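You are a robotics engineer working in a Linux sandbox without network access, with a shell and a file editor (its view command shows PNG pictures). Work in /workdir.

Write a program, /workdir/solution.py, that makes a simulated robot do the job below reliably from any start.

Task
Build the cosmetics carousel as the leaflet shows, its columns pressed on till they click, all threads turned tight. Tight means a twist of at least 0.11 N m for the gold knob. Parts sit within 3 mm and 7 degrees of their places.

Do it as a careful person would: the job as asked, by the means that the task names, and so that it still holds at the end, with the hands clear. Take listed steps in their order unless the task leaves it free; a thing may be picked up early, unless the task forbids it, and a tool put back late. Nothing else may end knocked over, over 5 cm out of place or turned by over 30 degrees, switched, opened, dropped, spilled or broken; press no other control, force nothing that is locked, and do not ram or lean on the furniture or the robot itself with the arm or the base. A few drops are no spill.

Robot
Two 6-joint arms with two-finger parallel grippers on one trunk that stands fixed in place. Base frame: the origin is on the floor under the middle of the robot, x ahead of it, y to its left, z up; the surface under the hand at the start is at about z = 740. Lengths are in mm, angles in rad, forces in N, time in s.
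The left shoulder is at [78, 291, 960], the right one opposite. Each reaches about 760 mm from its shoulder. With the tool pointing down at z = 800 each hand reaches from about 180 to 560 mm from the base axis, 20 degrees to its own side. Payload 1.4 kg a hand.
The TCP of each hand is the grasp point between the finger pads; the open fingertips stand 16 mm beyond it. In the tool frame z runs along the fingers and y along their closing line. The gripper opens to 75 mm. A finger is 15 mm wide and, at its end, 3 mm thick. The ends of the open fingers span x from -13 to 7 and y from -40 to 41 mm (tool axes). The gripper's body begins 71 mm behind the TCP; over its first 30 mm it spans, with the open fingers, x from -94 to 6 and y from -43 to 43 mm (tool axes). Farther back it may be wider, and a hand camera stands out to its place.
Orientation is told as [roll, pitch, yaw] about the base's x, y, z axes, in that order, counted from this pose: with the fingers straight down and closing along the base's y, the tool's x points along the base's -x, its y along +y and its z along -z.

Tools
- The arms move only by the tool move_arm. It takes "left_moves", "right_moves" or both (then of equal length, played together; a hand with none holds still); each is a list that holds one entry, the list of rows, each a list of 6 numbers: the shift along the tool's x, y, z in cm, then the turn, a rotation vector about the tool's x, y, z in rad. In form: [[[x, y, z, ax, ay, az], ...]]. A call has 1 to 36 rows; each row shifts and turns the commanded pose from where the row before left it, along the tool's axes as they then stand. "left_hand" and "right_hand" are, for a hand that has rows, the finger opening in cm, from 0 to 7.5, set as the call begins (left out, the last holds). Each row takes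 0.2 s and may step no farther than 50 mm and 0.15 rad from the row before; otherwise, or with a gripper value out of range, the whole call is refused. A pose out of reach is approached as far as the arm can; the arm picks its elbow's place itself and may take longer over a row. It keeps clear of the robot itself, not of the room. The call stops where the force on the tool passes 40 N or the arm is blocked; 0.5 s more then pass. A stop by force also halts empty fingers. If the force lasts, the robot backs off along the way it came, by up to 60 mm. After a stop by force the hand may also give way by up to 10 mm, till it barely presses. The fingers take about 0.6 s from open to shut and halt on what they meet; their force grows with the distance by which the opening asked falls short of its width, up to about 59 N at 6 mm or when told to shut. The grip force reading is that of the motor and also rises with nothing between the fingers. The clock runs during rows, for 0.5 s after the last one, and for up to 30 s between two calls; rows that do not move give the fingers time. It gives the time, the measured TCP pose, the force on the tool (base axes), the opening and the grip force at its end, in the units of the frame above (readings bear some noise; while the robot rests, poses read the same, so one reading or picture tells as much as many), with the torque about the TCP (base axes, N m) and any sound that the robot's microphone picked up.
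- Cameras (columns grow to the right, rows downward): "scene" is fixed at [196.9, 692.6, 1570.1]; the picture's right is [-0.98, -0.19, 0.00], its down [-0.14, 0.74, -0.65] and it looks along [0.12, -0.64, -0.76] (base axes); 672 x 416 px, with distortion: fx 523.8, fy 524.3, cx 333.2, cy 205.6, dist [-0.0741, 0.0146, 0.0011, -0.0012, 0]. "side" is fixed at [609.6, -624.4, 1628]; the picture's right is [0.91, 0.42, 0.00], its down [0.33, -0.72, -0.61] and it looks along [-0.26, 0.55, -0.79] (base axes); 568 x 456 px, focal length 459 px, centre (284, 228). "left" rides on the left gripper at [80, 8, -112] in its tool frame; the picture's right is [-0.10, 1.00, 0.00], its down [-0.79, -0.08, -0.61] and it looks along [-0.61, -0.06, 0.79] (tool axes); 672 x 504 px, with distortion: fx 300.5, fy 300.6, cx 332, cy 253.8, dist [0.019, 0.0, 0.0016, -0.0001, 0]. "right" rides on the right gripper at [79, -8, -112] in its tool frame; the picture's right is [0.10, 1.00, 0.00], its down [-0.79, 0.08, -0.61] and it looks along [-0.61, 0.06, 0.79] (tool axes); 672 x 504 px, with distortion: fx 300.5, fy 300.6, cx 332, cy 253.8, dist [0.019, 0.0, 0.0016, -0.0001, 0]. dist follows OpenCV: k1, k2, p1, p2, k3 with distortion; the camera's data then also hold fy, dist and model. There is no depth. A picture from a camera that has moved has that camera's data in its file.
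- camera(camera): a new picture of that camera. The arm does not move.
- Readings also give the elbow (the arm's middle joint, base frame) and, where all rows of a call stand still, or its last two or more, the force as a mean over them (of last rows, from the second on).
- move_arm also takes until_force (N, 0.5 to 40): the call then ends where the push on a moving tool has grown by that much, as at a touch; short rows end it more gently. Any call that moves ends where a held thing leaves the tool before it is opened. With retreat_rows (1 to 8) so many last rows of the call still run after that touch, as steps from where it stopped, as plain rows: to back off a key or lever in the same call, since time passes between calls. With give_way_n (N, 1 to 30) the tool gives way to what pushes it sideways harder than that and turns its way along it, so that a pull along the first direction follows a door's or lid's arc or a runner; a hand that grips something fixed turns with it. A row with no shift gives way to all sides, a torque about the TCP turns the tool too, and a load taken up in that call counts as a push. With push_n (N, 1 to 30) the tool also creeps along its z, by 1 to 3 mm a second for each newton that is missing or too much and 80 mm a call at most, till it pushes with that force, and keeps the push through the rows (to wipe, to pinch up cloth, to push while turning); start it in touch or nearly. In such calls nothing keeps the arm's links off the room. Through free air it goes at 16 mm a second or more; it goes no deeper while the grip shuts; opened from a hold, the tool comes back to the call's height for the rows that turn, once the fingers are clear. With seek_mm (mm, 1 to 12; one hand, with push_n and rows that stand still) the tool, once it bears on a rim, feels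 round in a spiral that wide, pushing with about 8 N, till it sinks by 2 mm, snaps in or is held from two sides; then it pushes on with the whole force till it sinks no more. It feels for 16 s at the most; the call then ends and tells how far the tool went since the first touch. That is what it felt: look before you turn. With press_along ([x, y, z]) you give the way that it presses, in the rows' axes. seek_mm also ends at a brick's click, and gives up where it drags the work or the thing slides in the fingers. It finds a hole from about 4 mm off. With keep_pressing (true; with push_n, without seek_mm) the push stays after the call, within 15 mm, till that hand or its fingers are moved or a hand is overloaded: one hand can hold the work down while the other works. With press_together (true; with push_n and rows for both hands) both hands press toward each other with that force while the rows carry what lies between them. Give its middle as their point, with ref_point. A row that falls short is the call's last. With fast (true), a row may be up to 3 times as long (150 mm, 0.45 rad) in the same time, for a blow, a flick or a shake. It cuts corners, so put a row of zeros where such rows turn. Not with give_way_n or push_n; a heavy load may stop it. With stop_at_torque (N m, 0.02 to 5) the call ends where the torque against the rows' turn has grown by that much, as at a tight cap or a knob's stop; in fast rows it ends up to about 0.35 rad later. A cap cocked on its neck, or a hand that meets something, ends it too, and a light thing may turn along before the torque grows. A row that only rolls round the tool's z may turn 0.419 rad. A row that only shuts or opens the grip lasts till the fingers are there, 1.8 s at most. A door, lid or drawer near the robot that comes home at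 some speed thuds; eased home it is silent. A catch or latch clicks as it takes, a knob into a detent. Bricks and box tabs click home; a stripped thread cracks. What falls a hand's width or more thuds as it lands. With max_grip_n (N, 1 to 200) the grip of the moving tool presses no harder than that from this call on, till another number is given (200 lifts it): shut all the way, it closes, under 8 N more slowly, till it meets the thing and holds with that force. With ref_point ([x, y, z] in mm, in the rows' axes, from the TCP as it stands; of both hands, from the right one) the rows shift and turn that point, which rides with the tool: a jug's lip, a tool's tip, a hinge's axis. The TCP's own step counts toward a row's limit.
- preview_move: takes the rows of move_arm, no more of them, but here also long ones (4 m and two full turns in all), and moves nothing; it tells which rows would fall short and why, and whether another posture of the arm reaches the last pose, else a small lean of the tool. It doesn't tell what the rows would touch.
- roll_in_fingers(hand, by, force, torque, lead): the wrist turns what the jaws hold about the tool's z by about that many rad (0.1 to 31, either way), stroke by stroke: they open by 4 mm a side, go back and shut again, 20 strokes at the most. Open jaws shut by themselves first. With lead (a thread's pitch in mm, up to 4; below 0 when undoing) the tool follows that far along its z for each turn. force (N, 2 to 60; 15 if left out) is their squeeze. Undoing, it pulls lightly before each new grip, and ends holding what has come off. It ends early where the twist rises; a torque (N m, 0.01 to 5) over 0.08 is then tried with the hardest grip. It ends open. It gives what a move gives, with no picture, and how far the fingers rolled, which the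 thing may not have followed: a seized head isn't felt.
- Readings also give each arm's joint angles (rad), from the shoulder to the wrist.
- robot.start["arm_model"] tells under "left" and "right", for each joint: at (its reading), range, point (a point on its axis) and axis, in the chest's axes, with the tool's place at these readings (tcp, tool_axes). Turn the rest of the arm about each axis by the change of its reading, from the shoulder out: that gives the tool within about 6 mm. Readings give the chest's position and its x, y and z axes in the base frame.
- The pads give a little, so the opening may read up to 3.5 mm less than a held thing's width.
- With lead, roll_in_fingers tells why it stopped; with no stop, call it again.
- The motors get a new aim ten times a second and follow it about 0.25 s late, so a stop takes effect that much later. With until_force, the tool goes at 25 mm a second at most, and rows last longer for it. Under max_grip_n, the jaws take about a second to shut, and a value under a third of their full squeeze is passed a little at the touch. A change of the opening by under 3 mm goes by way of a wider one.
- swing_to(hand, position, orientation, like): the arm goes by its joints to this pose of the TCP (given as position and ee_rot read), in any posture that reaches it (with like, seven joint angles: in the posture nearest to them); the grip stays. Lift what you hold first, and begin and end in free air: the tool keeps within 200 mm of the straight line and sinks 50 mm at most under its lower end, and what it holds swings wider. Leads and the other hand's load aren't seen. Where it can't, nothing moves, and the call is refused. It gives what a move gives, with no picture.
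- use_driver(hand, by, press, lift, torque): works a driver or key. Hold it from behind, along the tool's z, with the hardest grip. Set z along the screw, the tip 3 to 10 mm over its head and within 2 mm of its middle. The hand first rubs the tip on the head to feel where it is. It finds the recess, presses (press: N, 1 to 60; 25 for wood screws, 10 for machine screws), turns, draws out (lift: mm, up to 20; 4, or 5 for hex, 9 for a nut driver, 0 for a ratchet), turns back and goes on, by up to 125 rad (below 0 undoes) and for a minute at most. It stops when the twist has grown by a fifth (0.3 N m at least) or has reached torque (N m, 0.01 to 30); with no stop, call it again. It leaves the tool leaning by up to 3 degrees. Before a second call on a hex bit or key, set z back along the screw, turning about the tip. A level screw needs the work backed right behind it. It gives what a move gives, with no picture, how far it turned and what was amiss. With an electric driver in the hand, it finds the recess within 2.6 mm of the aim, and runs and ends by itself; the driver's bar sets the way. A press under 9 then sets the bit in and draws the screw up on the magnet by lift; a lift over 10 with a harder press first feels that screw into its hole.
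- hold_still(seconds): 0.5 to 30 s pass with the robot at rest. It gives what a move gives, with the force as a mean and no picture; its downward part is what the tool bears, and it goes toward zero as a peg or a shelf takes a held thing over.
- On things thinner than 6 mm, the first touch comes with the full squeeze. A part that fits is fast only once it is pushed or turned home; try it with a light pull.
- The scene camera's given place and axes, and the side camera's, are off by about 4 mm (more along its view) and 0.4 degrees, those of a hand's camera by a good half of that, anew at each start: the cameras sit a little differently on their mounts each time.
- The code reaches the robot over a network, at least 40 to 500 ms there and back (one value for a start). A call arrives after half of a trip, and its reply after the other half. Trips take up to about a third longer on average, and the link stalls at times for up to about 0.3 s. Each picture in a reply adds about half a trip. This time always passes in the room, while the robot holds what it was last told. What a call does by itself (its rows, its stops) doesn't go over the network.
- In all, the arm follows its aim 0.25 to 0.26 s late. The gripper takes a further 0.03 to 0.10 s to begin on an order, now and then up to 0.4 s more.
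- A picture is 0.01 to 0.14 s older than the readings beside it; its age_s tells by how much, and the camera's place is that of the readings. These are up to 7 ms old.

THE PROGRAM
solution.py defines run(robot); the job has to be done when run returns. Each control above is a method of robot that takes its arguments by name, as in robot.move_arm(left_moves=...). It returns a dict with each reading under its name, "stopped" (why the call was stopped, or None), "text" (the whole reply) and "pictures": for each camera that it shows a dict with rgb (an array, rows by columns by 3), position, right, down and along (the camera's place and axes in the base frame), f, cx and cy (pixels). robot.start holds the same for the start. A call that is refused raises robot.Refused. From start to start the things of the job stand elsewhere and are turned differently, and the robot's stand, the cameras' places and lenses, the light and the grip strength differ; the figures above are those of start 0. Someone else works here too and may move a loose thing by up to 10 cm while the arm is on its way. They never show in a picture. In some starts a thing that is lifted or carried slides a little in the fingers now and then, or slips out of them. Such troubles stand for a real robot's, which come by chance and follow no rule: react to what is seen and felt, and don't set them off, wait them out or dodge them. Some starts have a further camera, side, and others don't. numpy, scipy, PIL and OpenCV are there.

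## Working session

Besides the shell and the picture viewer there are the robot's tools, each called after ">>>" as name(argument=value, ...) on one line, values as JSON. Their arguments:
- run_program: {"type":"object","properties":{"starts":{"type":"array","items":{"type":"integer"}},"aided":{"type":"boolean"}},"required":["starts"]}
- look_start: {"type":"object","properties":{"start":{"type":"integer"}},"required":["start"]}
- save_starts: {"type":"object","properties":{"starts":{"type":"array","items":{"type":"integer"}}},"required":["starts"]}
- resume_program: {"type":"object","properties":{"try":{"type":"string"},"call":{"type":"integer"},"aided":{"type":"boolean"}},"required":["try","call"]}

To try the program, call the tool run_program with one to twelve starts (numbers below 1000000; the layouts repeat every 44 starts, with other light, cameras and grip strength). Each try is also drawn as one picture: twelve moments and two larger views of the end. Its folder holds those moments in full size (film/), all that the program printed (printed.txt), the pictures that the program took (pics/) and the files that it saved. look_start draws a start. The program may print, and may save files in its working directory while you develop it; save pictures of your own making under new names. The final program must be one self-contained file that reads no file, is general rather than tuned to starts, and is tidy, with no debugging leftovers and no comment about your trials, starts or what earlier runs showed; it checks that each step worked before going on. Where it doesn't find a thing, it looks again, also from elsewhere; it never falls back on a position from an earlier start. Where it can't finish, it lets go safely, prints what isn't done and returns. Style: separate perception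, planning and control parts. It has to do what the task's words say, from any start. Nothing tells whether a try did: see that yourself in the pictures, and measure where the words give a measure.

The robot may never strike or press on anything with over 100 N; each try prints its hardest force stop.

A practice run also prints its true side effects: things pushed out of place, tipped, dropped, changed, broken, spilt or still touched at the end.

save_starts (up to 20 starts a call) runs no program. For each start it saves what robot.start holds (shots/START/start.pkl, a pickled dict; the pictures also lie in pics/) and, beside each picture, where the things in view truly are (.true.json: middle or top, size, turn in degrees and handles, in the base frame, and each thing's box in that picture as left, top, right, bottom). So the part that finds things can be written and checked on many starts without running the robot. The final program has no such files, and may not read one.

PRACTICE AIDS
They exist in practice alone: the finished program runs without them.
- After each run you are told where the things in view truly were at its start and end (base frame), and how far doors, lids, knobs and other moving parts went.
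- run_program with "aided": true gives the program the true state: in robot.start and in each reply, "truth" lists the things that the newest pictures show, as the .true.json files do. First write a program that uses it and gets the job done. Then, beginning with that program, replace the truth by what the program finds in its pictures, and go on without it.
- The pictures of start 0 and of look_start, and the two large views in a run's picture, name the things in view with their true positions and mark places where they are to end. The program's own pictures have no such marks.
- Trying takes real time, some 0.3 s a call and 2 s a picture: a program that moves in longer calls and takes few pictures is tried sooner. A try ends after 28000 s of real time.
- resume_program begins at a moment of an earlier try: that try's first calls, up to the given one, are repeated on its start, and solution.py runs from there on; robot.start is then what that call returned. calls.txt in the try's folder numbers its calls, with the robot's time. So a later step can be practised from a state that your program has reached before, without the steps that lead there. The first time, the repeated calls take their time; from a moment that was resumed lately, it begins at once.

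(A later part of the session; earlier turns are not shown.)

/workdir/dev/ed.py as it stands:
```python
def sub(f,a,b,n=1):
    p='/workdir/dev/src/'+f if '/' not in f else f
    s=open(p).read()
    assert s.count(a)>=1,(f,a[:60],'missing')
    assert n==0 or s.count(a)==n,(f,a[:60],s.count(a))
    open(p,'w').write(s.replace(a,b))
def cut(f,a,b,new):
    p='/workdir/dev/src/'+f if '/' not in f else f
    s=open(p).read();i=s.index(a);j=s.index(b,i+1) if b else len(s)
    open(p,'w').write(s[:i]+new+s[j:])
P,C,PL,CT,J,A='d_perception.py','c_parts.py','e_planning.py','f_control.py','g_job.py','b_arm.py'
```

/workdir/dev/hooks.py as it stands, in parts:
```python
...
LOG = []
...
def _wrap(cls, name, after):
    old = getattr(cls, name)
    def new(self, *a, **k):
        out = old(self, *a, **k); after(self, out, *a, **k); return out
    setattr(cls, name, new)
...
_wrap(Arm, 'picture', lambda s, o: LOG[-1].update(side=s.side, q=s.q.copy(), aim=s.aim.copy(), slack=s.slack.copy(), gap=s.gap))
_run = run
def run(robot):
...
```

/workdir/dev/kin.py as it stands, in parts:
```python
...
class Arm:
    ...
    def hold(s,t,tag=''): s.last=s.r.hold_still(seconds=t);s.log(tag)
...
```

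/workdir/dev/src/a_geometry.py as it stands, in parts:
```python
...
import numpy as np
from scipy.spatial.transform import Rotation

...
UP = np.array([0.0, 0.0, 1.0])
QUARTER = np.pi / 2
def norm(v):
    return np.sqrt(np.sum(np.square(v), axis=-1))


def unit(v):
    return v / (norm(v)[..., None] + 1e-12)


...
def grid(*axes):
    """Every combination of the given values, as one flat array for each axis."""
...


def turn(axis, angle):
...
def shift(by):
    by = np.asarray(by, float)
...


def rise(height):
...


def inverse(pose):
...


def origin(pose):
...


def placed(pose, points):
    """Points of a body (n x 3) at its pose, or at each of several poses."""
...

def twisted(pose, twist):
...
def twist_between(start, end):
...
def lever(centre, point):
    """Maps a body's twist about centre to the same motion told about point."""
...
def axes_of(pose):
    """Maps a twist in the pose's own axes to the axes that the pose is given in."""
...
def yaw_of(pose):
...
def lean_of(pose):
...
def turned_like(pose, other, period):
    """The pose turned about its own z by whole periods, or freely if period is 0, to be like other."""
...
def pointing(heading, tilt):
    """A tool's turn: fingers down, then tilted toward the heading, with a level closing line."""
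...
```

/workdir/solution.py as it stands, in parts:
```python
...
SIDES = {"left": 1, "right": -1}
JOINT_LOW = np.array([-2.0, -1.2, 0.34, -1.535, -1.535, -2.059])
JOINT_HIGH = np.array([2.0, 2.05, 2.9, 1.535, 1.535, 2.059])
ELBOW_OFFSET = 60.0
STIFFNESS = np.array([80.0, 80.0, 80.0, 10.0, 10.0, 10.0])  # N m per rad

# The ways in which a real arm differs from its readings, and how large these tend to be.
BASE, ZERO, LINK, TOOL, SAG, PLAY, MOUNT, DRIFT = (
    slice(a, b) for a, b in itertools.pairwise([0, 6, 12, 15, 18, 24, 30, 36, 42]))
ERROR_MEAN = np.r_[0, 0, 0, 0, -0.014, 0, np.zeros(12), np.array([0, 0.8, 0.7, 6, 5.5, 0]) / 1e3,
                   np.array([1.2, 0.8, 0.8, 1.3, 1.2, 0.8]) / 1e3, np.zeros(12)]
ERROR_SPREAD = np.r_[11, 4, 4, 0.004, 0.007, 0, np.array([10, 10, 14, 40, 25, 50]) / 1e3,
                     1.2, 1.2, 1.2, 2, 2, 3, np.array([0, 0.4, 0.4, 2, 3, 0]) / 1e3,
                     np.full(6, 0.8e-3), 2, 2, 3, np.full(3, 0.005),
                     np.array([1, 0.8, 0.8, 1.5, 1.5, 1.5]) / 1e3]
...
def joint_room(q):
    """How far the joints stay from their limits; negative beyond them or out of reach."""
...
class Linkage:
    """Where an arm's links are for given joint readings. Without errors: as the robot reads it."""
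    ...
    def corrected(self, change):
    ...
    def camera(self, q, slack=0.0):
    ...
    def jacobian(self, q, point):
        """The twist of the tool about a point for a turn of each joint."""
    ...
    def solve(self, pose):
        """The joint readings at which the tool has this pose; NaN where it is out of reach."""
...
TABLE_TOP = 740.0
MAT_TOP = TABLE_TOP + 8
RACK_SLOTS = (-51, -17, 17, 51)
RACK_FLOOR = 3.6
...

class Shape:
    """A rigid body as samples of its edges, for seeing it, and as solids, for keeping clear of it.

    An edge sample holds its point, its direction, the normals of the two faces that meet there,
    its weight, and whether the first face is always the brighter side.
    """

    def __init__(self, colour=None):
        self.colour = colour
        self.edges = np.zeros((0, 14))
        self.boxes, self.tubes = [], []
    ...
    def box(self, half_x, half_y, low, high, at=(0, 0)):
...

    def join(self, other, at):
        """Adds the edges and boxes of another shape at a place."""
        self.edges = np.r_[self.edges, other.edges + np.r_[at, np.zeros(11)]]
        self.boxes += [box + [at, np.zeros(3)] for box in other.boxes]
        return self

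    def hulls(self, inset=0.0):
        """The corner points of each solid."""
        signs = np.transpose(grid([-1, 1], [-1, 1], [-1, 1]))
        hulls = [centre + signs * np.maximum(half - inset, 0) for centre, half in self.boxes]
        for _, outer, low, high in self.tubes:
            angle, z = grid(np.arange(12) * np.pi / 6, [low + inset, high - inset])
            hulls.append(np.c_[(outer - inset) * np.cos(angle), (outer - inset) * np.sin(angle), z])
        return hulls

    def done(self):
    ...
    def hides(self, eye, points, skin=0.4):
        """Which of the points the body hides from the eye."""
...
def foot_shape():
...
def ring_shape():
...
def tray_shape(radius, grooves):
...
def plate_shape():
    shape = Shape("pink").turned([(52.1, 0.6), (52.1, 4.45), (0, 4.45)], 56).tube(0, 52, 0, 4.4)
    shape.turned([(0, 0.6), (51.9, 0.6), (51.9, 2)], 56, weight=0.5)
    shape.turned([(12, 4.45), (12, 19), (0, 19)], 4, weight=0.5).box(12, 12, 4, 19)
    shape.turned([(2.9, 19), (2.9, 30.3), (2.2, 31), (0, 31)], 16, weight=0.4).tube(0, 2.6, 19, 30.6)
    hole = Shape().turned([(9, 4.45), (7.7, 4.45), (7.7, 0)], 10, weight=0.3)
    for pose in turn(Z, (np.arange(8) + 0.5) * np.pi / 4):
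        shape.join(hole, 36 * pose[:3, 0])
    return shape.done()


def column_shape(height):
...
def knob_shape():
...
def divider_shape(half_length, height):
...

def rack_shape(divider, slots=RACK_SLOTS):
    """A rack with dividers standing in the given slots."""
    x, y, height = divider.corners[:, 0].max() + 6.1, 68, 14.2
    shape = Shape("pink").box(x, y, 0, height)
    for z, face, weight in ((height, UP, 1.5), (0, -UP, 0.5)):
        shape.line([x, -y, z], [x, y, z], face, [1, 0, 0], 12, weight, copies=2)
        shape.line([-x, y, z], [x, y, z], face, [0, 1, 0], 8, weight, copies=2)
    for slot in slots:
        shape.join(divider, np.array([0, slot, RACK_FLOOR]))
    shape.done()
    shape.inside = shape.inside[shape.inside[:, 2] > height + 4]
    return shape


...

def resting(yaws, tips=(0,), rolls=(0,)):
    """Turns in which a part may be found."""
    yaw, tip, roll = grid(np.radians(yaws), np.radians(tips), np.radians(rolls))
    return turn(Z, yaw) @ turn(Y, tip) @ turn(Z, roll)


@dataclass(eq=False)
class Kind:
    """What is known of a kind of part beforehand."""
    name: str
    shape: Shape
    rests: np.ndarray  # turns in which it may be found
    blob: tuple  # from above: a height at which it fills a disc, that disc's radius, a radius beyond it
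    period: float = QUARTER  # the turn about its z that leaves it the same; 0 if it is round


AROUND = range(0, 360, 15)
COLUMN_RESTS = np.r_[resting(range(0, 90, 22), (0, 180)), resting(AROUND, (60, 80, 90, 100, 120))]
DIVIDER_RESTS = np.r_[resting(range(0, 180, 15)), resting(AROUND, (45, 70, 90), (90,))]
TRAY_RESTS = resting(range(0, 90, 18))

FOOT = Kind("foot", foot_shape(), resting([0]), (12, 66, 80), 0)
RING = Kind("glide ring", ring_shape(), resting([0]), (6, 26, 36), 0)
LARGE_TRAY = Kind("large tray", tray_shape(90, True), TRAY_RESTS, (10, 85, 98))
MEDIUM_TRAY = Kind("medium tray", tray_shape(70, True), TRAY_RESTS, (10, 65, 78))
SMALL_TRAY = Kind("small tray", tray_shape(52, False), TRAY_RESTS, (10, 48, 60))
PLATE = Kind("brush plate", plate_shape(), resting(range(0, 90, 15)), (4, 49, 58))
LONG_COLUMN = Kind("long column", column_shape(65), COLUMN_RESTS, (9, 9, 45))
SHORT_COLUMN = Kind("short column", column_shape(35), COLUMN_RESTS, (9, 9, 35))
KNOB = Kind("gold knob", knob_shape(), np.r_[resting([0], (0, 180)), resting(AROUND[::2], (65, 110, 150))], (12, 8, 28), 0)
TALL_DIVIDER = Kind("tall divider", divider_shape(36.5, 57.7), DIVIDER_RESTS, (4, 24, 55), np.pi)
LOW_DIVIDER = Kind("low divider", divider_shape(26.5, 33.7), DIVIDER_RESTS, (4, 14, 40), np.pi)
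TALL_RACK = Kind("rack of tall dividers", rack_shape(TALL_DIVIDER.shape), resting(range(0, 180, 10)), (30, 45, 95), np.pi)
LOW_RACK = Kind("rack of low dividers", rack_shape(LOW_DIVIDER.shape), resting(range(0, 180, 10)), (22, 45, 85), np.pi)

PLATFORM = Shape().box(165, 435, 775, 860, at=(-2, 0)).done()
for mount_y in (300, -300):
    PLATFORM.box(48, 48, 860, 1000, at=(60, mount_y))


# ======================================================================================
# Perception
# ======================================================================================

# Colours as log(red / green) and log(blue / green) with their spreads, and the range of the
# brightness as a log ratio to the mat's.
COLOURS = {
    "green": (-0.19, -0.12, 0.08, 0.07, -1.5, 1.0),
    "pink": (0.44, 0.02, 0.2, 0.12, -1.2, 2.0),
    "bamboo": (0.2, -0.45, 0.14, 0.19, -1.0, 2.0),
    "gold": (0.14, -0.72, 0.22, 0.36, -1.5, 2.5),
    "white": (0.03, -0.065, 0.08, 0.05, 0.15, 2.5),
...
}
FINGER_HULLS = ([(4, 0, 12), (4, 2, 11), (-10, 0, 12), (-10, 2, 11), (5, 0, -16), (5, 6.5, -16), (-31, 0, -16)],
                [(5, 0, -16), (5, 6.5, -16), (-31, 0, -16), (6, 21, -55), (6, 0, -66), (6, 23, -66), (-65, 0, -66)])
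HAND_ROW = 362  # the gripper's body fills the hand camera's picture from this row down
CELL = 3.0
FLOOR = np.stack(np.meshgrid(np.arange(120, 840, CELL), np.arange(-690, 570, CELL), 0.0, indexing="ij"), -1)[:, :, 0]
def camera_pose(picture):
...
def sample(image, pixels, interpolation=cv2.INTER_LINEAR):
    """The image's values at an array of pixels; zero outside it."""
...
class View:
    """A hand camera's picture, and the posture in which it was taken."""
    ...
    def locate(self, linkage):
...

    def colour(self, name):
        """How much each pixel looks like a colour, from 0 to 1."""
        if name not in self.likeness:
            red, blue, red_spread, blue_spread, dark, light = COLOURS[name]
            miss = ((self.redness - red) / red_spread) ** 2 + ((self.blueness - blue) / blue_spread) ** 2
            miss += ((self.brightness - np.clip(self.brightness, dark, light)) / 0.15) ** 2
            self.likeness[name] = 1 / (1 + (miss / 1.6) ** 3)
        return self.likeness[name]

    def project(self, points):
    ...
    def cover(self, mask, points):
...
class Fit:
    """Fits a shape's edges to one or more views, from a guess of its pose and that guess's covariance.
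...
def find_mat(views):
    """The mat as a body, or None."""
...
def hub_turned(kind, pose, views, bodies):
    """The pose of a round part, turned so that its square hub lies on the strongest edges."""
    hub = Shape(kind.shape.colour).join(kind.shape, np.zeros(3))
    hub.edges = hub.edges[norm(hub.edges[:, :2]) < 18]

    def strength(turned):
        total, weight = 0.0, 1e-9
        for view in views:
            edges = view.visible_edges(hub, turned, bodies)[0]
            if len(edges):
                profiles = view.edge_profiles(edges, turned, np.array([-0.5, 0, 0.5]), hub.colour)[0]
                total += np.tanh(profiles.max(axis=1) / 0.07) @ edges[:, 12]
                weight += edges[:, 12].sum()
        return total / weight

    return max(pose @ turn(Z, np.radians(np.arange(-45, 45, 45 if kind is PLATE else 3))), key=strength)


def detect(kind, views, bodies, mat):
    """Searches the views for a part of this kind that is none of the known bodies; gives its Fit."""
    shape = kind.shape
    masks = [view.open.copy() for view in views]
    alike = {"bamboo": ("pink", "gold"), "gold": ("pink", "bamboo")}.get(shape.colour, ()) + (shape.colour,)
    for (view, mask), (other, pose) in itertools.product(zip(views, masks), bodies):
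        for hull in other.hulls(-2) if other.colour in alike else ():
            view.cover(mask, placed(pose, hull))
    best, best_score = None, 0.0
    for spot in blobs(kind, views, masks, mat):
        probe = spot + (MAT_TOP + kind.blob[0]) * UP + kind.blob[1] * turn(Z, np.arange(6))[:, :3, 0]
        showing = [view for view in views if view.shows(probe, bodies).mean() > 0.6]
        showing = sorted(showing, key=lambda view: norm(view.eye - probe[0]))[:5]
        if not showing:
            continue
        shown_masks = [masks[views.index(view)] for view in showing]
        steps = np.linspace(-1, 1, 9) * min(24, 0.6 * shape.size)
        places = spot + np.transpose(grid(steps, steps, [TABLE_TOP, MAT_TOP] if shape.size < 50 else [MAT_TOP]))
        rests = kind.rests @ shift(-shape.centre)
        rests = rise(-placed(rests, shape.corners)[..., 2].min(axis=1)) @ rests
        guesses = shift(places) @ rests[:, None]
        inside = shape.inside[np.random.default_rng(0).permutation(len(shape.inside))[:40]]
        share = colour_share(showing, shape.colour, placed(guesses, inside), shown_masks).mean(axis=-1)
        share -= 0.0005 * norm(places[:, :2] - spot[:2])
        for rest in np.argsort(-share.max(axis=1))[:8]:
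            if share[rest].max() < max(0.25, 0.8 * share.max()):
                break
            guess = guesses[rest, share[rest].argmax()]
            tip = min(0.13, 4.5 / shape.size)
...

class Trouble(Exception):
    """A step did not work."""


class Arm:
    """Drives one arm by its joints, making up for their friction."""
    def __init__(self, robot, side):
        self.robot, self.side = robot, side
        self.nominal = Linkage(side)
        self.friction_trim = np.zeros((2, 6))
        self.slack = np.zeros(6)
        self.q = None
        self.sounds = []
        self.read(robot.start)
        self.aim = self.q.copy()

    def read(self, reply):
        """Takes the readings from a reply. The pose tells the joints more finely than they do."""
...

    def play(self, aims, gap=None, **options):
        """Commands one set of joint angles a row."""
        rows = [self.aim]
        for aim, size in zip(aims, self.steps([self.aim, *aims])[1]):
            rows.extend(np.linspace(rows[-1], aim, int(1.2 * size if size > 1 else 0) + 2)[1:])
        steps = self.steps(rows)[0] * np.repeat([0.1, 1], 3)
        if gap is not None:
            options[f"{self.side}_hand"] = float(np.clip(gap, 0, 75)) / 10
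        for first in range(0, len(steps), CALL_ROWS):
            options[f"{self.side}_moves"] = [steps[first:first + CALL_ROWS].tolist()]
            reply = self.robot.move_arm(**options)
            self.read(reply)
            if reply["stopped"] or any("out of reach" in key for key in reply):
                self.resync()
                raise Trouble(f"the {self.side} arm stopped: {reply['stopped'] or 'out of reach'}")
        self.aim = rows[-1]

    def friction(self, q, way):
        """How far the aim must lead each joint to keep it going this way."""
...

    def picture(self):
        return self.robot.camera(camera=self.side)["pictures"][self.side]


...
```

```bash
cd /workdir/dev; cat > /tmp/e.py <<'EOF'
exec(open('/workdir/dev/ed.py').read())
# ---------- parts
cut(C,'RACK_SLOTS =','\n\nclass Shape','')
cut(C,'    def join(self, other, at):','    def hulls','''    def join(self, other, pose):
        """Adds another shape that stands square to this one; if it is round, on the same axis."""
        vectors = other.edges[:, 3:12].reshape(-1, 3) @ pose[:3, :3].T
        edges = np.c_[placed(pose, other.edges[:, :3]), vectors.reshape(-1, 9), other.edges[:, 12:]]
        self.edges = np.r_[self.edges, edges]
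        self.boxes += [np.array([placed(pose, [centre])[0], np.abs(pose[:3, :3]) @ half])
                       for centre, half in other.boxes]
        self.tubes += [(inner, outer, low + pose[2, 3], high + pose[2, 3])
                       for inner, outer, low, high in other.tubes]
        return self

''')
sub(C,'shape.join(hole, 36 * pose[:3, 0])','shape.join(hole, pose @ shift([36, 0, 0]))')
cut(C,'def rack_shape','def resting','''def rack_shape(half_width):
    shape = Shape("pink bamboo").box(half_width, 68, 0, 14.2)
    for z, face, weight in ((14.2, UP, 1.5), (0, -UP, 0.5)):
        shape.line([half_width, -68, z], [half_width, 68, z], face, [1, 0, 0], 12, weight, copies=2)
        shape.line([-half_width, 68, z], [half_width, 68, z], face, [0, 1, 0], 8, weight, copies=2)
    return shape.done()


def fingers_shape(gap):
    """The outline of the two fingers as the hand's camera sees it, in the tool's axes."""
    shape = Shape("black").box(0.1, 0.1, 0, 0.1)
    ends = np.array([[(6.21, 1.77, 9.97), (6.26, 5.79, -12.94)], [(6.49, 7.15, -17.93), (6.59, 21.94, -53.6)],
                     [(5.62, 0.5, 12.14), (5.62, 1.5, 12.14)], [(-9.05, -0.98, 8.66), (-44.8, 0.81, -33.8)],
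                     [(0.93, -0.84, 12.3), (-7.03, -0.72, 11.71)]]) + [0, gap / 2, 0]
    for side in (1, -1):
        lower, upper, tip, back, sole = ends * [1, side, 1]
        shape.line(*lower, [1, 0, 0], [0, side, 0.6], 10, 2).line(*upper, [1, 0, 0], [0, side, 0.6], 12, 2)
        shape.line(*tip, [1, 0, 0], UP, 1)
        if gap > 30:
            shape.line(*back, [0, -side, 0], [-0.8, 0, 0.6], 12, 2).line(*sole, [0, -side, 0], UP, 3)
    return shape.done()


''')
cut(C,'    period: float = QUARTER','AROUND =','''    hold: tuple  # at what height the fingers take it, how wide it is there, and its weight
    period: float = QUARTER  # the turn about its z that leaves it the same; 0 if it is round


''')
cut(C,'FOOT = Kind','PLATFORM =','''KNOB_RESTS = np.r_[resting([0], (0, 180)), resting(AROUND[::2], (65, 90, 150))]
RACK_RESTS = resting(range(0, 180, 10))

FOOT = Kind("foot", foot_shape(), resting([0]), (12, 66, 80), (28, 16, 2), 0)
RING = Kind("glide ring", ring_shape(), resting([0]), (6, 26, 36), (10.5, 58, 0.2), 0)
LARGE_TRAY = Kind("large tray", tray_shape(90, True), TRAY_RESTS, (10, 85, 98), (31, 14, 1.1))
MEDIUM_TRAY = Kind("medium tray", tray_shape(70, True), TRAY_RESTS, (10, 65, 78), (31, 14, 0.7))
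SMALL_TRAY = Kind("small tray", tray_shape(52, False), TRAY_RESTS, (10, 48, 60), (31, 14, 0.4))
PLATE = Kind("brush plate", plate_shape(), resting(range(0, 90, 15)), (4, 49, 58), (16.5, 24, 0.4))
LONG_COLUMN = Kind("long column", column_shape(65), COLUMN_RESTS, (9, 9, 45), (55, 22, 0.2))
SHORT_COLUMN = Kind("short column", column_shape(35), COLUMN_RESTS, (9, 9, 35), (30, 22, 0.1))
KNOB = Kind("gold knob", knob_shape(), KNOB_RESTS, (12, 8, 28), (19, 27, 0.2), 0)
TALL_DIVIDER = Kind("tall divider", divider_shape(36.5, 57.7), DIVIDER_RESTS, (4, 24, 55), (45, 4, 0.2), np.pi)
LOW_DIVIDER = Kind("low divider", divider_shape(26.5, 33.7), DIVIDER_RESTS, (4, 14, 40), (25, 4, 0.1), np.pi)
TALL_RACK = Kind("rack of the tall dividers", rack_shape(42.6), RACK_RESTS, (20, 50, 95), (), np.pi)
LOW_RACK = Kind("rack of the low dividers", rack_shape(32.6), RACK_RESTS, (16, 45, 85), (), np.pi)

''')
# ---------- perception
sub(P,'''        """How much each pixel looks like a colour, from 0 to 1."""
        if name not in self.likeness:
            red, blue, red_spread, blue_spread, dark, light = COLOURS[name]
            miss = ((self.redness - red) / red_spread) ** 2 + ((self.blueness - blue) / blue_spread) ** 2
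            miss += ((self.brightness - np.clip(self.brightness, dark, light)) / 0.15) ** 2
            self.likeness[name] = 1 / (1 + (miss / 1.6) ** 3)
        return self.likeness[name]
''','''        """How much each pixel looks like any of the named colours, from 0 to 1."""
        if names not in self.likeness:
            misses = [((self.redness - red) / red_spread) ** 2 + ((self.blueness - blue) / blue_spread) ** 2
                      + ((self.brightness - np.clip(self.brightness, dark, light)) / 0.15) ** 2
                      for red, blue, red_spread, blue_spread, dark, light in map(COLOURS.get, names.split())]
            self.likeness = {names: 1 / (1 + (np.min(misses, axis=0) / 1.6) ** 3)}
        return self.likeness[names]
''')
sub(P,'def colour(self, name):','def colour(self, names):')
sub(P,'.join(kind.shape, np.zeros(3))','.join(kind.shape, np.eye(4))')
sub(P,'''    alike = {"bamboo": ("pink", "gold"), "gold": ("pink", "bamboo")}.get(shape.colour, ()) + (shape.colour,)
''','''    alike = WARM if shape.colour in WARM else (shape.colour,)
''')
sub(P,'FINGER_HULLS = (','WARM = ("pink", "bamboo", "pink bamboo", "gold")\nFINGER_HULLS = (')
cut(P,'FINGER_HULLS = (','HAND_ROW =','''FINGER_HULLS = (
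    [(6, -1, 12.5), (6, 2, 11), (-7, -1, 12), (-7, 2, 11), (6.4, -1, -16), (6.4, 6.5, -16), (-30, 0, -16)],
    [(6.4, -1, -16), (6.4, 6.5, -16), (-30, 0, -16), (6.6, 22, -54), (7, 0, -66), (7, 24, -66), (-70, 0, -66)])
''')
cut(P,'@dataclass(eq=False)\nclass Thing',None,'''@dataclass(eq=False)
class Thing:
    """A part in the room. Its pose is in the base frame, or in the tool's axes while it is held."""
    kind: Kind
    state: slice  # its place in the scene's covariance
    pose: np.ndarray = None
    holder: str = None
    base: "Thing" = None  # what it sits on
    seat: np.ndarray = None  # where it belongs on that
    seen: bool = False  # whether the newest picture showed it
    misses: int = 0  # how many pictures in a row should have shown it and did not

    @property
    def shape(self):
        return self.kind.shape

    @property
    def lost(self):
        return self.pose is None or self.misses >= 2


class Belief:
    """The arms' errors and all things' poses, with one Kalman filter over all of it."""

    def __init__(self, arms, pictures):
        self.arms, self.things = arms, []
        self.linkages, self.states, self.postures = {}, {}, {}
        count = len(ERROR_MEAN)
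        for i, (side, arm) in enumerate(arms.items()):
            mount = inverse(arm.nominal.tool(arm.q)) @ camera_pose(pictures[side])
            self.linkages[side] = Linkage(side, mount, ERROR_MEAN)
            self.states[side], self.postures[side] = slice(i * count, (i + 1) * count), arm.q
        self.covariance = np.diag(np.tile(ERROR_SPREAD, 2) ** 2)

    def add(self, kind, base=None, seat=None):
        size = len(self.covariance)
        self.covariance = np.pad(self.covariance, (0, 6))
        self.things.append(Thing(kind, slice(size, size + 6), base=base, seat=seat))
        return self.things[-1]

    def drift(self, side, q):
        """What was learnt of an arm's drift fades as the arm moves to another posture."""
        moved = np.maximum(np.abs(q - self.postures[side]) - 0.001, 0)
        if moved.any():
            keep = np.exp(-moved / 0.15 - norm(moved) / 0.8)
            drift = np.arange(len(self.covariance))[self.states[side]][DRIFT]
            self.covariance[drift] *= keep[:, None]
            self.covariance[:, drift] *= keep
            self.covariance[drift, drift] += (1 - keep ** 2) * ERROR_SPREAD[DRIFT] ** 2
            change = np.zeros(len(ERROR_MEAN))
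            change[DRIFT] = (keep - 1) * self.linkages[side].errors[DRIFT]
            self.linkages[side], self.postures[side] = self.linkages[side].corrected(change), q

    def tool(self, side):
        """Where the tool truly is."""
        arm = self.arms[side]
        self.drift(side, arm.q)
        return self.linkages[side].tool(arm.q, arm.slack)

    def pose(self, thing):
        return self.tool(thing.holder) @ thing.pose if thing.holder else thing.pose

    def held(self, side):
        return next((thing for thing in self.things if thing.holder == side), None)

    def stack(self, thing):
        """The thing and all that sits on it."""
        return [thing] + [upper for rider in self.things if rider.base is thing for upper in self.stack(rider)]

    def bodies(self, but=()):
        known = [thing for thing in self.things if thing.pose is not None and thing not in but]
        return [(thing.shape, self.pose(thing)) for thing in known] + [(PLATFORM, np.eye(4))]

    def put(self, thing, pose, spread):
        """Forgets a thing's past and takes a new pose for it and its stack. That pose is as uncertain
        as spread says, and as the thing that it sits on."""
        thing.pose, thing.misses = pose, 0
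        follow = lever(origin(thing.base.pose), origin(pose)) if thing.base else np.zeros((6, 6))
        source = (thing.base or thing).state
        self.covariance[thing.state] = follow @ self.covariance[source]
        self.covariance[:, thing.state] = self.covariance[:, source] @ follow.T
        self.loosen([thing], spread)
        for rider in self.things:
            if rider.base is thing:
                self.put(rider, pose @ rider.seat, [0.6, 0.5, 0.3, 0.03, 0.01, 0.01])

    def loosen(self, things, spread):
        """Allows that the things have moved as one body, by a twist of this spread about the first
        one's origin, or about the fingertips that hold it."""
        centre = PAD if things[0].holder else origin(things[0].pose)
        motion = np.zeros((len(self.covariance), 6))
        for thing in things:
            motion[thing.state] = lever(centre, origin(thing.pose)) * spread
        self.covariance += motion @ motion.T

    def surprise(self, rows, values):
        return values @ np.linalg.solve(rows @ self.covariance @ rows.T + np.eye(len(rows)), values)

    def learn(self, rows, values):
        """Takes in that rows times the belief's error equals values, with noise of size one."""
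        cross = self.covariance @ rows.T
        gain = cross @ np.linalg.inv(rows @ cross + np.eye(len(rows)))
        change = gain @ values
        self.covariance -= gain @ cross.T
        self.covariance = (self.covariance + self.covariance.T) / 2
        for side, state in self.states.items():
            self.linkages[side] = self.linkages[side].corrected(change[state])
        for thing in self.things:
            if thing.pose is not None:
                thing.pose = twisted(thing.pose, change[thing.state])

    def level(self, thing):
        """Takes in that a thing stands flat on the mat or the table, if the pictures agree."""
        rows = np.zeros((3, len(self.covariance)))
        rows[:, thing.state][:, 2:5] = np.diag([1 / 0.2, 1 / 0.002, 1 / 0.002])
        tip = np.cross(thing.pose[:3, 2], UP)[:2] / 0.002
        options = [np.r_[(top - thing.pose[2, 3]) / 0.2, tip] for top in (MAT_TOP, TABLE_TOP)]
        values = min(options, key=norm) if thing.shape.size < 56 else options[0]
        if lean_of(thing.pose) < 0.2 and self.surprise(rows, values) < 16:
            self.learn(rows, values)

    def slopes(self, side, q, slack):
        """Map the belief's error to the twists of an arm's camera and of its tool."""
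        self.drift(side, q)
        linkage = self.linkages[side]
        variants = [linkage] + [linkage.corrected(step) for step in 1e-5 * np.eye(len(ERROR_MEAN))]
        tools = np.array([variant.tool(q, slack) for variant in variants])
        cameras = tools @ twisted(linkage.mount, [variant.errors[MOUNT] for variant in variants])
        slopes = np.zeros((2, 6, len(self.covariance)))
        slopes[:, :, self.states[side]] = [twist_between(p[0], p[1:]).T / 1e-5 for p in (cameras, tools)]
        return slopes


class Scene(Belief):
    """Keeps the belief up to date from the hand cameras' pictures."""

    def __init__(self, arms, pictures):
        super().__init__(arms, pictures)
        self.mat = self.camera_slopes = None
        self.tool_slopes = {}

    def view(self, side, picture):
        return View(picture, self.arms[side], self.linkages[side])

    def focus(self, view):
        """Prepares to measure in a view."""
        self.camera_slopes, self.tool_slopes[view.side] = self.slopes(view.side, view.q, view.slack)
        for side, arm in self.arms.items():
            if side != view.side and self.held(side):
                self.tool_slopes[side] = self.slopes(side, arm.q, arm.slack)[1]
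        view.locate(self.linkages[view.side])

    def apparent(self, view, thing):
        """Maps the belief's error to the twist by which the thing seems off in this view."""
        at = origin(self.pose(thing))
        rows = -lever(view.eye, at) @ self.camera_slopes
        rows[:, thing.state] = np.eye(6)
        if thing.holder:
            tool = self.tool(thing.holder)
            rows += lever(origin(tool), at) @ self.tool_slopes[thing.holder]
            rows[:, thing.state] = axes_of(tool)
        return rows

    def track(self, view, thing, guess=None, tolerance=1):
        """Measures a thing near where it is believed or guessed to be. Gives the Fit, and learns
        from it if it is good and agrees with the belief."""
        apparent, believed = self.apparent(view, thing), self.pose(thing)
        doubt = np.diag(np.repeat([0.4, 0.004], 3) ** 2)
        if guess is None:
            guess, doubt = believed, doubt + 2 * apparent @ self.covariance @ apparent.T
        fit = Fit(thing.shape, guess, doubt, [view], self.bodies(but=[thing]))
        thing.seen = False
        if fit.support > (0.5 if fit.spread < 5 else 0.62) and fit.shown > (0.2 if fit.spread < 5 else 0.3):
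            rows, values = fit.rows @ apparent, fit.values + fit.rows @ twist_between(believed, guess)
            thing.seen = self.surprise(rows / tolerance, values / tolerance) < 30
            if thing.seen:
                self.learn(rows / tolerance, values / tolerance)
                view.locate(self.linkages[view.side])
        return fit

    def observe(self, view):
        """Measures all that a new view shows, allowing more leeway where a thing is not found at once."""
        self.focus(view)
        things = [thing for thing in self.things if thing.pose is not None]
        distance = {thing: norm(origin(self.pose(thing)) - view.eye) for thing in things}
        things.sort(key=lambda thing: distance[thing] / thing.shape.size)
        for thing in things:
            self.loosen([thing], np.repeat([0.06, 0.06 / thing.shape.size], 3))
        shown = {thing: self.track(view, thing).shown for thing in things}
        for thing in things:
            plain = shown[thing] > (0.2 if thing.holder else 0.5) and distance[thing] < 250 + 3 * thing.shape.size
            for leeway in (1.5, 5):
                if plain and not thing.seen:
                    before = self.covariance.copy()
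                    self.loosen(self.stack(thing), leeway * np.array([1, 1, 1, 0.02, 0.03, 0.03]))
                    self.track(view, thing)
                    if not thing.seen:
                        self.covariance = before
            thing.misses = 0 if thing.seen else thing.misses + plain

    def find_fingers(self, side, picture):
        """Learns how the camera sits on the hand from where the picture shows the fingers."""
        view = self.view(side, picture)
        view.open[:HAND_ROW] = 1
        self.focus(view)
        tool = self.tool(side)
        apparent = self.tool_slopes[side] - lever(view.eye, origin(tool)) @ self.camera_slopes
        fit = Fit(fingers_shape(self.arms[side].gap), tool, 2 * apparent @ self.covariance @ apparent.T, [view], [])
        if fit.support > 0.6 and self.surprise(fit.rows @ apparent, fit.values) < 30:
            self.learn(fit.rows @ apparent, fit.values)

    def calibrate(self, views):
        """Finds the arms' larger errors from the large parts, each found anew in every view. What is
        kept serves only as a starting point: the belief is left as uncertain as before."""
        prior = self.covariance.copy()
        marks = [thing for thing in self.things if thing.kind in (FOOT, LARGE_TRAY, MEDIUM_TRAY, PLATE)]
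        sightings = []
        for view in views:
            view.locate(self.linkages[view.side])
            fits = [(thing, detect(thing.kind, [view], self.bodies(), self.mat)) for thing in marks]
            sightings.append([(thing, inverse(view.pose) @ fit.pose) for thing, fit in fits
                              if fit and fit.support > 0.66])
        for tolerance in (8, 2):
            unplaced = list(marks)
            for view, sighted in zip(views, sightings):
                for thing, relative in sighted:
                    self.focus(view)
                    pose = view.pose @ relative
                    if thing in unplaced:
                        unplaced.remove(thing)
                        flat = shift([*pose[:2, 3], MAT_TOP]) @ turn(Z, yaw_of(pose))
                        self.put(thing, flat, [50, 50, 0.3 * tolerance, 0.01, 0.01, 0.3])
                    period = thing.kind.period / (2 if thing.kind is PLATE else 1)
                    self.track(view, thing, turned_like(pose, thing.pose, period), tolerance)
            self.covariance = prior.copy()
        for thing in marks:
            thing.pose = None

    def search(self, things, views):
        """Looks for things, each with its stack, all over the views, and measures those that it finds."""
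        found = []
        for view in views:
            view.locate(self.linkages[view.side])
        for thing in things:
            bodies = self.bodies(but=self.stack(thing) + [other for other in self.things if other.lost])
            fit = detect(replace(thing.kind, shape=self.stack_shape(thing)), views, bodies, self.mat)
            if fit:
                plain_hub = thing.kind in (PLATE, SMALL_TRAY)
                pose = hub_turned(thing.kind, fit.pose, fit.views, bodies) if plain_hub else fit.pose
                self.put(thing, pose, np.repeat([2, min(0.1, 2 / thing.shape.size)], 3))
                found.append(thing)
        for view in views if found else ():
            self.focus(view)
            for thing in found:
                self.track(view, thing)
        for thing in found:
            self.level(thing)

    def stack_shape(self, thing):
        shape = Shape(thing.shape.colour).join(thing.shape, np.eye(4))
        for rider in self.things:
            if rider.base is thing:
                shape.join(self.stack_shape(rider), rider.seat)
        return shape.done()


''')
sub(A,'ELBOW_OFFSET = 60.0\n','ELBOW_OFFSET = 60.0\nPAD = np.array([-0.5, 0, 9.5])  # the point between the fingertips that takes hold, in the tool\'s axes\n')
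EOF
python3 /tmp/e.py
cat > src/e_planning.py <<'EOF'
# ======================================================================================
# Planning
# ======================================================================================

# Balls that enclose the robot: (x, z, radius) along a finger, and (x, y, z, radius) on each link.
FINGER_BALLS = np.array([(4.5, 14.8, 3), (-5.5, 14.8, 3), (4, 7, 3), (-11, 7, 3), (3.5, -2, 3.5), (-7, -2, 3.5),
                         (-17, -2, 3.5), (2, -16, 4.5), (-13, -16, 4.5), (-27, -16, 4.5), (-2, -38, 8),
                         (-21, -38, 8), (-39, -38, 8), (-5, -60, 12), (-30, -60, 12), (-54, -60, 12)])
LINK_BALLS = {
    1: [(0, 0, z, 45) for z in (160, 212, 264)],
    2: [(-ELBOW_OFFSET, 0, z, 40) for z in range(0, 246, 49)],
    3: [(0, 0, 74, 40), (-62, 0, 74, 40)],
    6: [(x, y, -87, 22) for x in (-10, -44, -78) for y in (-27, 0, 27)]
       + [(-44, 0, -122, 36), (50, 0, -120, 12), (85, 8, -119, 21), (85, -8, -119, 21)],
}
LEAFLET_GAP, LEAFLET_SLOPE, WALL_GAP = 25.0, 1.0, 170.0  # how the room closes in beyond the mat
BACK_OFF = 45.0  # how far the open hand stands back from a grip
HEEDED = 30.0  # things farther off than this are no concern
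REGRIP_COST = 6.0


def robot_balls(linkage, q, gap, load=None):
    """The centres and radii of balls round an arm and what it holds."""
    x, z, radius = FINGER_BALLS.T
    hand = [np.c_[x, side * (gap / 2 + radius), z, radius] for side in (1, -1)]
    if load:
        points = placed(load.pose, np.r_[load.shape.corners, load.shape.inside][::2])
        hand.append(np.c_[points, np.full(len(points), 0.15 * load.shape.size)])
    balls = [(link, np.array(b, float)) for link, b in [*LINK_BALLS.items(), (6, np.vstack(hand))]]
    frames = linkage.frames(q)
    return (np.concatenate([placed(frames[link], b[:, :3]) for link, b in balls], axis=-2),
            np.concatenate([b[:, 3] for _, b in balls]))


def opening(width):
    """How far the fingers open for a thing of this width."""
    return min(75.0, width + (17 if width > 40 else 13))


def symmetries(kind):
    return turn(Z, np.arange(0, 2 * np.pi - 0.01, kind.period or np.pi / 12))


def grips(kind):
    """The ways to hold a kind of part, as pairs of a width and tool poses in the part's axes."""
    height, width, _ = kind.hold
    tumbles = kind in (LONG_COLUMN, SHORT_COLUMN, KNOB)
    all_round = pointing(0, np.radians(np.arange(-180, 180, 7.5))) @ shift(-PAD)
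    from_above = all_round[all_round[:, 2, 2] < -0.3]
    ways = [(width, rise(height) @ (all_round if tumbles else from_above))]
    if kind in (LONG_COLUMN, SHORT_COLUMN):
        ways.append((width, rise(height / 2) @ all_round))
    if kind is SHORT_COLUMN:
        end_to_end = shift(kind.shape.centre) @ turn(X, [[QUARTER], [-QUARTER]]) @ all_round
        ways.append((49, end_to_end.reshape(-1, 4, 4)))
    return ways


def shortest_way(costs, start, goal):
    """The nodes along the cheapest way through a table of costs; None if there is no way."""
    total, before = dijkstra(np.where(np.isfinite(costs), costs + 1e-6, 0), indices=start, return_predecessors=True)
    if np.isinf(total[goal]):
        return None
    way = [goal]
    while way[0] != start:
        way.insert(0, before[way[0]])
    return way


@dataclass
class Transfer:
    """How to pick a thing up, and where to set it down for a new grip if it can't go straight home."""
    side: str
    grip: np.ndarray
    width: float
    stopover: np.ndarray = None


class Planner:
    """Chooses grips, postures and routes. It moves nothing."""

    def __init__(self, scene):
        self.scene = scene

    def azimuth(self, side, point):
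        return np.arctan2(*(point - origin(self.scene.linkages[side].base))[1::-1])

    def posture(self, side, radius, inward, height, heading=0.0, tilt=0.15):
        """A posture told from the arm's own base, with angles counted toward the robot's middle."""
        linkage, sense = self.scene.arms[side].nominal, -SIDES[side]
        over_base = shift([*origin(linkage.base)[:2], height]) @ turn(Z, sense * inward)
        return linkage.solve(over_base @ shift([radius, 0, 0]) @ pointing(sense * heading, tilt))

    def parked(self, side):
        return self.posture(side, 250, -0.5, 1030)

    def room(self, centres, radii, ignore=()):
        """How far each ball stays from the table, the leaflets, the wall and the things."""
        mat, mat_pose = self.scene.mat
        height = centres[..., 2] - TABLE_TOP
        short = mat.corners[:, 0].max() - (centres - origin(mat_pose)) @ mat_pose[:3, 0]
        leaflet = (short + LEAFLET_GAP) * np.sin(LEAFLET_SLOPE) + height * np.cos(LEAFLET_SLOPE)
        room = np.min([height, leaflet, short + WALL_GAP], axis=0)
        for shape, pose in self.scene.bodies(but=ignore) + [self.scene.mat]:
            corners, margin = placed(pose, shape.corners), (radii + HEEDED)[..., None]
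            near = np.all((centres > corners.min(axis=0) - margin) & (centres < corners.max(axis=0) + margin), -1)
            if near.any():
                room[near] = np.minimum(room[near], shape.distance(placed(inverse(pose), centres[near])))
        return np.minimum(room - radii, HEEDED)

    def clearance(self, side, q, gap, load=None, ignore=()):
        """How far each ball of an arm stays from everything, the other arm included."""
        centres, radii = robot_balls(self.scene.linkages[side], q, gap, load)
        room = self.room(centres, radii, [*ignore, self.scene.held(side)])
        other = self.scene.arms[OTHER[side]]
        others, other_radii = robot_balls(self.scene.linkages[other.side], other.q, other.gap)
        apart = (cdist(centres.reshape(-1, 3), others) - other_radii).min(axis=1).reshape(room.shape)
        return np.minimum(room, apart - radii - 10)

    def strain(self, side, tools, gap, load=None, ignore=()):
        """How awkward each pose of the tool is; infinite where the arm can't take it."""
        strain = np.full(tools.shape[:-2], np.inf)
        able = tools[..., 2, 2] < -0.2
        q = self.scene.linkages[side].solve(tools[able])
        able[able] = within = joint_room(q) > 0.04
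        if within.any():
            q = q[within]
            room = self.clearance(side, q, gap, load, ignore)
            cost = (np.arccos(-tools[able][:, 2, 2].clip(-1, 1)) / 0.7) ** 2 + 0.15 * norm(q[:, 4:]) ** 2
            cost += np.exp(-joint_room(q) / 0.15) + 0.15 * np.exp(-np.maximum(room, 0) / 6).sum(axis=1)
            strain[able] = np.where(room.min(axis=1) > -0.5, cost, np.inf)
        return strain

    def handling(self, side, thing, tools, width, lift):
        """How awkward it is to take or leave the thing with each pose of the tool."""
        cost = self.strain(side, tools, opening(width), ignore=[thing])
        for station, gap in ((tools, width), (tools @ rise(-BACK_OFF), opening(width)), (rise(lift) @ tools, width)):
            able = np.isfinite(cost)
            cost[able] += 0.2 * self.strain(side, station[able], gap, ignore=[thing])
        return cost

    def options(self, thing, places, lift):
        """The cost of each kind of grip at each place, and those grips as they suit the first place."""
        costs, transfers = [], []
        for side, (width, poses) in itertools.product(SIDES, grips(thing.kind)):
            variants = symmetries(thing.kind) @ poses[:, None]
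            cost = self.handling(side, thing, places[:, None, None] @ variants, width, lift)
            costs.append(cost.min(axis=2))
            transfers += [Transfer(side, alike[best], width) for alike, best in zip(variants, cost[0].argmin(axis=1))]
        return np.hstack(costs), transfers

    def stopovers(self, thing):
        """Poses in which the thing could rest on free parts of the mat."""
        mat, mat_pose = self.scene.mat
        size = thing.shape.size
        half_x, half_y = mat.corners.max(axis=0)[:2] - 0.5 * size - 15
        spots = placed(mat_pose, np.transpose(grid(np.linspace(-half_x, half_x, 21),
                                                   np.linspace(-half_y, half_y, 45), [MAT_TOP + 3])))
        free = np.min([shape.distance(placed(inverse(pose), spots))
                       for shape, pose in self.scene.bodies(but=[thing])], axis=0) - size
        chosen = []
        while len(chosen) < 8 and free.max() > 4:
            chosen.append(spots[free.argmax()] - 3 * UP)
            free[norm(spots - chosen[-1]) < 90] = 0
        tips = (0, 90, 180) if thing.kind in (LONG_COLUMN, SHORT_COLUMN, KNOB) else (0,)
        rests = np.concatenate([resting(range(0, 360 if tip == 90 else 90, 30), [tip]) for tip in tips])
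        return (shift(np.reshape(chosen, (-1, 1, 3))) @ grounded(thing.shape, rests)).reshape(-1, 4, 4)

    def transfer(self, thing, goals, lift):
        """The first step of the best way to bring the thing to one of the goals; None if there is none."""
        places = np.array([thing.pose, *goals])
        costs, transfers = self.options(thing, places, lift)
        costs = np.array([costs[0], costs[1:].min(axis=0)])
        if costs.sum(axis=0).min() > 2 * REGRIP_COST:
            places = np.r_[places[:2], self.stopovers(thing)]
            costs = np.r_[costs, self.options(thing, places, 25)[0][2:]]
        hops = np.array([(cost + costs).min(axis=1) for cost in costs]) + REGRIP_COST
        way = shortest_way(hops, 0, 1)
        if way is None:
            return None
        best = transfers[np.argmin(costs[0] + costs[way[1]])]
        return replace(best, stopover=places[way[1]] if len(way) > 2 else None)

    def placing(self, thing, goals, lift):
        """The best of the goals for a held thing, as it now sits in the fingers, and its index."""
        poses = np.array(goals)[:, None] @ symmetries(thing.kind)
        width = self.scene.arms[thing.holder].gap + 2
        cost = self.handling(thing.holder, thing, rise(4) @ poses @ inverse(thing.pose), width, lift - 4)
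        best = np.unravel_index(cost.argmin(), cost.shape)
        return (poses[best], best[0]) if np.isfinite(cost[best]) else (None, None)

    def straight(self, side, q, by):
        """Postures that shift the tool along a straight line, as far as it reaches."""
        linkage = self.scene.linkages[side]
        line = linkage.solve(shift(np.linspace(0, 1, 7)[:, None] * by) @ linkage.tool(q))
        return np.r_[[q], line[1:][np.cumprod(joint_room(line[1:]) > 0.02) > 0]]

    def route(self, side, goal, gap):
        """Postures that lead the arm and what it holds to the goal, clear of everything; or None."""
        linkage, start = self.scene.linkages[side], self.scene.arms[side].q
        load = self.scene.held(side)
        nodes = [start, goal, self.parked(side)]
        up, back = grid([0, 35, 80, 150, 240], [0, 60, 150])
        for tool in linkage.tool(np.array([start, goal])):
            inward = unit((origin(linkage.base) - origin(tool)) * [1, 1, 0])
            nodes.extend(linkage.solve(shift(np.outer(up, UP) + np.outer(back, inward))[1:] @ tool))
        nodes = np.array(nodes[:2] + [q for q in nodes[2:] if joint_room(q) > 0.04])
        tightest = min(0.0, self.clearance(side, nodes[:2], gap, load).min() - 1)
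        lengths = cdist(*[nodes * [500, 500, 450, 250, 180, 100]] * 2)
        costs, checked = lengths + 60, set()
        while way := shortest_way(costs, 0, 1):
            unchecked = set(itertools.pairwise(way)) - checked
            if not unchecked:
                return nodes[way[1:]]
            for a, b in unchecked:
                postures = np.linspace(nodes[a], nodes[b], int(lengths[a, b] / 15) + 3)
                room = self.clearance(side, postures, gap, load).min(axis=1)
                crowding = 25 * lengths[a, b] * np.mean((1 - room / HEEDED) ** 3)
                costs[a, b] += crowding if room.min() > tightest else np.inf
            checked |= unchecked
        return None

    def viewpoint(self, view, points, turns, near, used=()):
        """A posture from which the hand that took this view would see the points well: with one of the
        tool's turns, not far from the posture near, and away from eyes already used. None if none does."""
        side, linkage = view.side, self.scene.linkages[view.side]
        load, middle = self.scene.held(side), points.mean(axis=0)
        mask = view.open.copy()
        if load:
            view.cover(mask, placed(linkage.tool(view.q) @ load.pose, load.shape.corners))
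        mask = cv2.blur(mask, (41, 41), borderType=cv2.BORDER_CONSTANT)
        across, down, distance = grid([-0.75, -0.4, 0, 0.4, 0.75], [-0.55, -0.3, 0], [170, 220, 280, 360, 460])
        sights = unit(np.c_[across, down, np.ones(len(down))]) * distance[:, None]
        tools = (shift(middle) @ turns[:, None] @ shift(-placed(linkage.mount, sights))).reshape(-1, 4, 4)
        q = linkage.solve(tools)
        q = q[joint_room(q) > 0.06]
        q = q[self.clearance(side, q, self.scene.arms[side].gap, load).min(axis=1, initial=HEEDED) > 18]
        if not len(q):
            return None
        cameras = linkage.camera(q)
        shown = sample(mask, view.project(placed(view.pose @ inverse(cameras), points)))
        cost = norm(origin(cameras) - middle) / 300 + 0.35 * norm(q - near)
        for eye in used:
            cost += 1.5 * np.exp(-(norm(unit(origin(cameras) - middle) - unit(eye - middle)) / 0.3) ** 2)
        best = np.argsort(cost - 3 * shown.mean(axis=1))[:25]
        for i, (shape, pose) in itertools.product(best, self.scene.bodies(but=[load])):
            if shape.distance(placed(inverse(pose), [middle]))[0] > 5:
                local = placed(inverse(pose), np.r_[[origin(cameras[i])], points])
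                shown[i] *= ~shape.hides(local[0], local[1:])
        return q[min(best, key=lambda i: cost[i] - 3 * shown[i].mean())]

    def last_turns(self, side, carried, goal, girth):
        """How the shoulder's lift and the wrist alone must turn to bring a pose that the tool carries
        to the goal. girth tells how much its turn about the upright counts."""
        arm, linkage = self.scene.arms[side], self.scene.linkages[side]
        joints, weight = [1, 3, 4, 5], np.array([1, 1, 1, 10, 10, girth])
        change = np.zeros(6)
        for _ in range(3):
            pose = linkage.tool(arm.q + change, arm.slack) @ carried
            rows = linkage.jacobian(arm.q + change, origin(pose))[:, joints] * weight[:, None]
            miss = twist_between(pose, goal) * weight
            change[joints] += np.linalg.solve(rows.T @ rows + 25 * np.eye(4), rows.T @ miss - 25 * change[joints])
        return change


EOF
cat > /tmp/e.py <<'EOF'
exec(open('/workdir/dev/ed.py').read())
sub('a_geometry.py','from scipy.spatial.transform','from scipy.sparse.csgraph import dijkstra\nfrom scipy.spatial.distance import cdist\nfrom scipy.spatial.transform')
sub(A,'JOINT_LOW =','OTHER = {"left": "right", "right": "left"}\nJOINT_LOW =')
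sub(P,'''        rests = kind.rests @ shift(-shape.centre)
        rests = rise(-placed(rests, shape.corners)[..., 2].min(axis=1)) @ rests
        guesses = shift(places) @ rests[:, None]''','''        guesses = shift(places) @ grounded(shape, kind.rests)[:, None]''')
sub(C,'@dataclass(eq=False)\nclass Kind','''def grounded(shape, turns):
    """Poses with these turns in which the shape's middle is over the origin and its lowest point at z = 0."""
    poses = turns @ shift(-shape.centre)
    return rise(-placed(poses, shape.corners)[..., 2].min(axis=1)) @ poses


@dataclass(eq=False)
class Kind''')
sub(CT,'''        self.friction_trim = np.zeros((2, 6))
''','''        self.friction_trim = np.zeros((2, 6))  # for turning up and down
        self.pulse_trim = np.zeros((2, 6))
        self.load = 0.0
''')
sub(CT,'''        rows = [self.aim]
        for aim''','''        aims = [q + self.bearing(q, self.load * UP) for q in aims]
        rows = [self.aim]
        for aim''')
sub(CT,'''    def play(self, aims, gap=None, **options):''','''    def bearing(self, q, force):
        """How far the aim must lead each joint for the fingertips to push with this force."""
        pad = placed(self.nominal.tool(q), [PAD])[0]
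        return force @ self.nominal.jacobian(q, pad)[:3] / 1e3 / STIFFNESS

    def play(self, aims, gap=None, **options):''')
sub(CT,'''    def picture(self):''','''    def nudge(self, change, tolerance):
        """Turns joints by a few mrad with short pulses. Friction holds the others where they are."""
        goal, wanted = self.q + change, change != 0
        for _ in range(7):
            before, left = self.q, (goal - self.q) * wanted
            way = np.sign(left) * (np.abs(left) > tolerance)
            if not way.any():
                return
            lead = 0.8 * self.friction(before, way) + way * np.where(way > 0, *self.pulse_trim)
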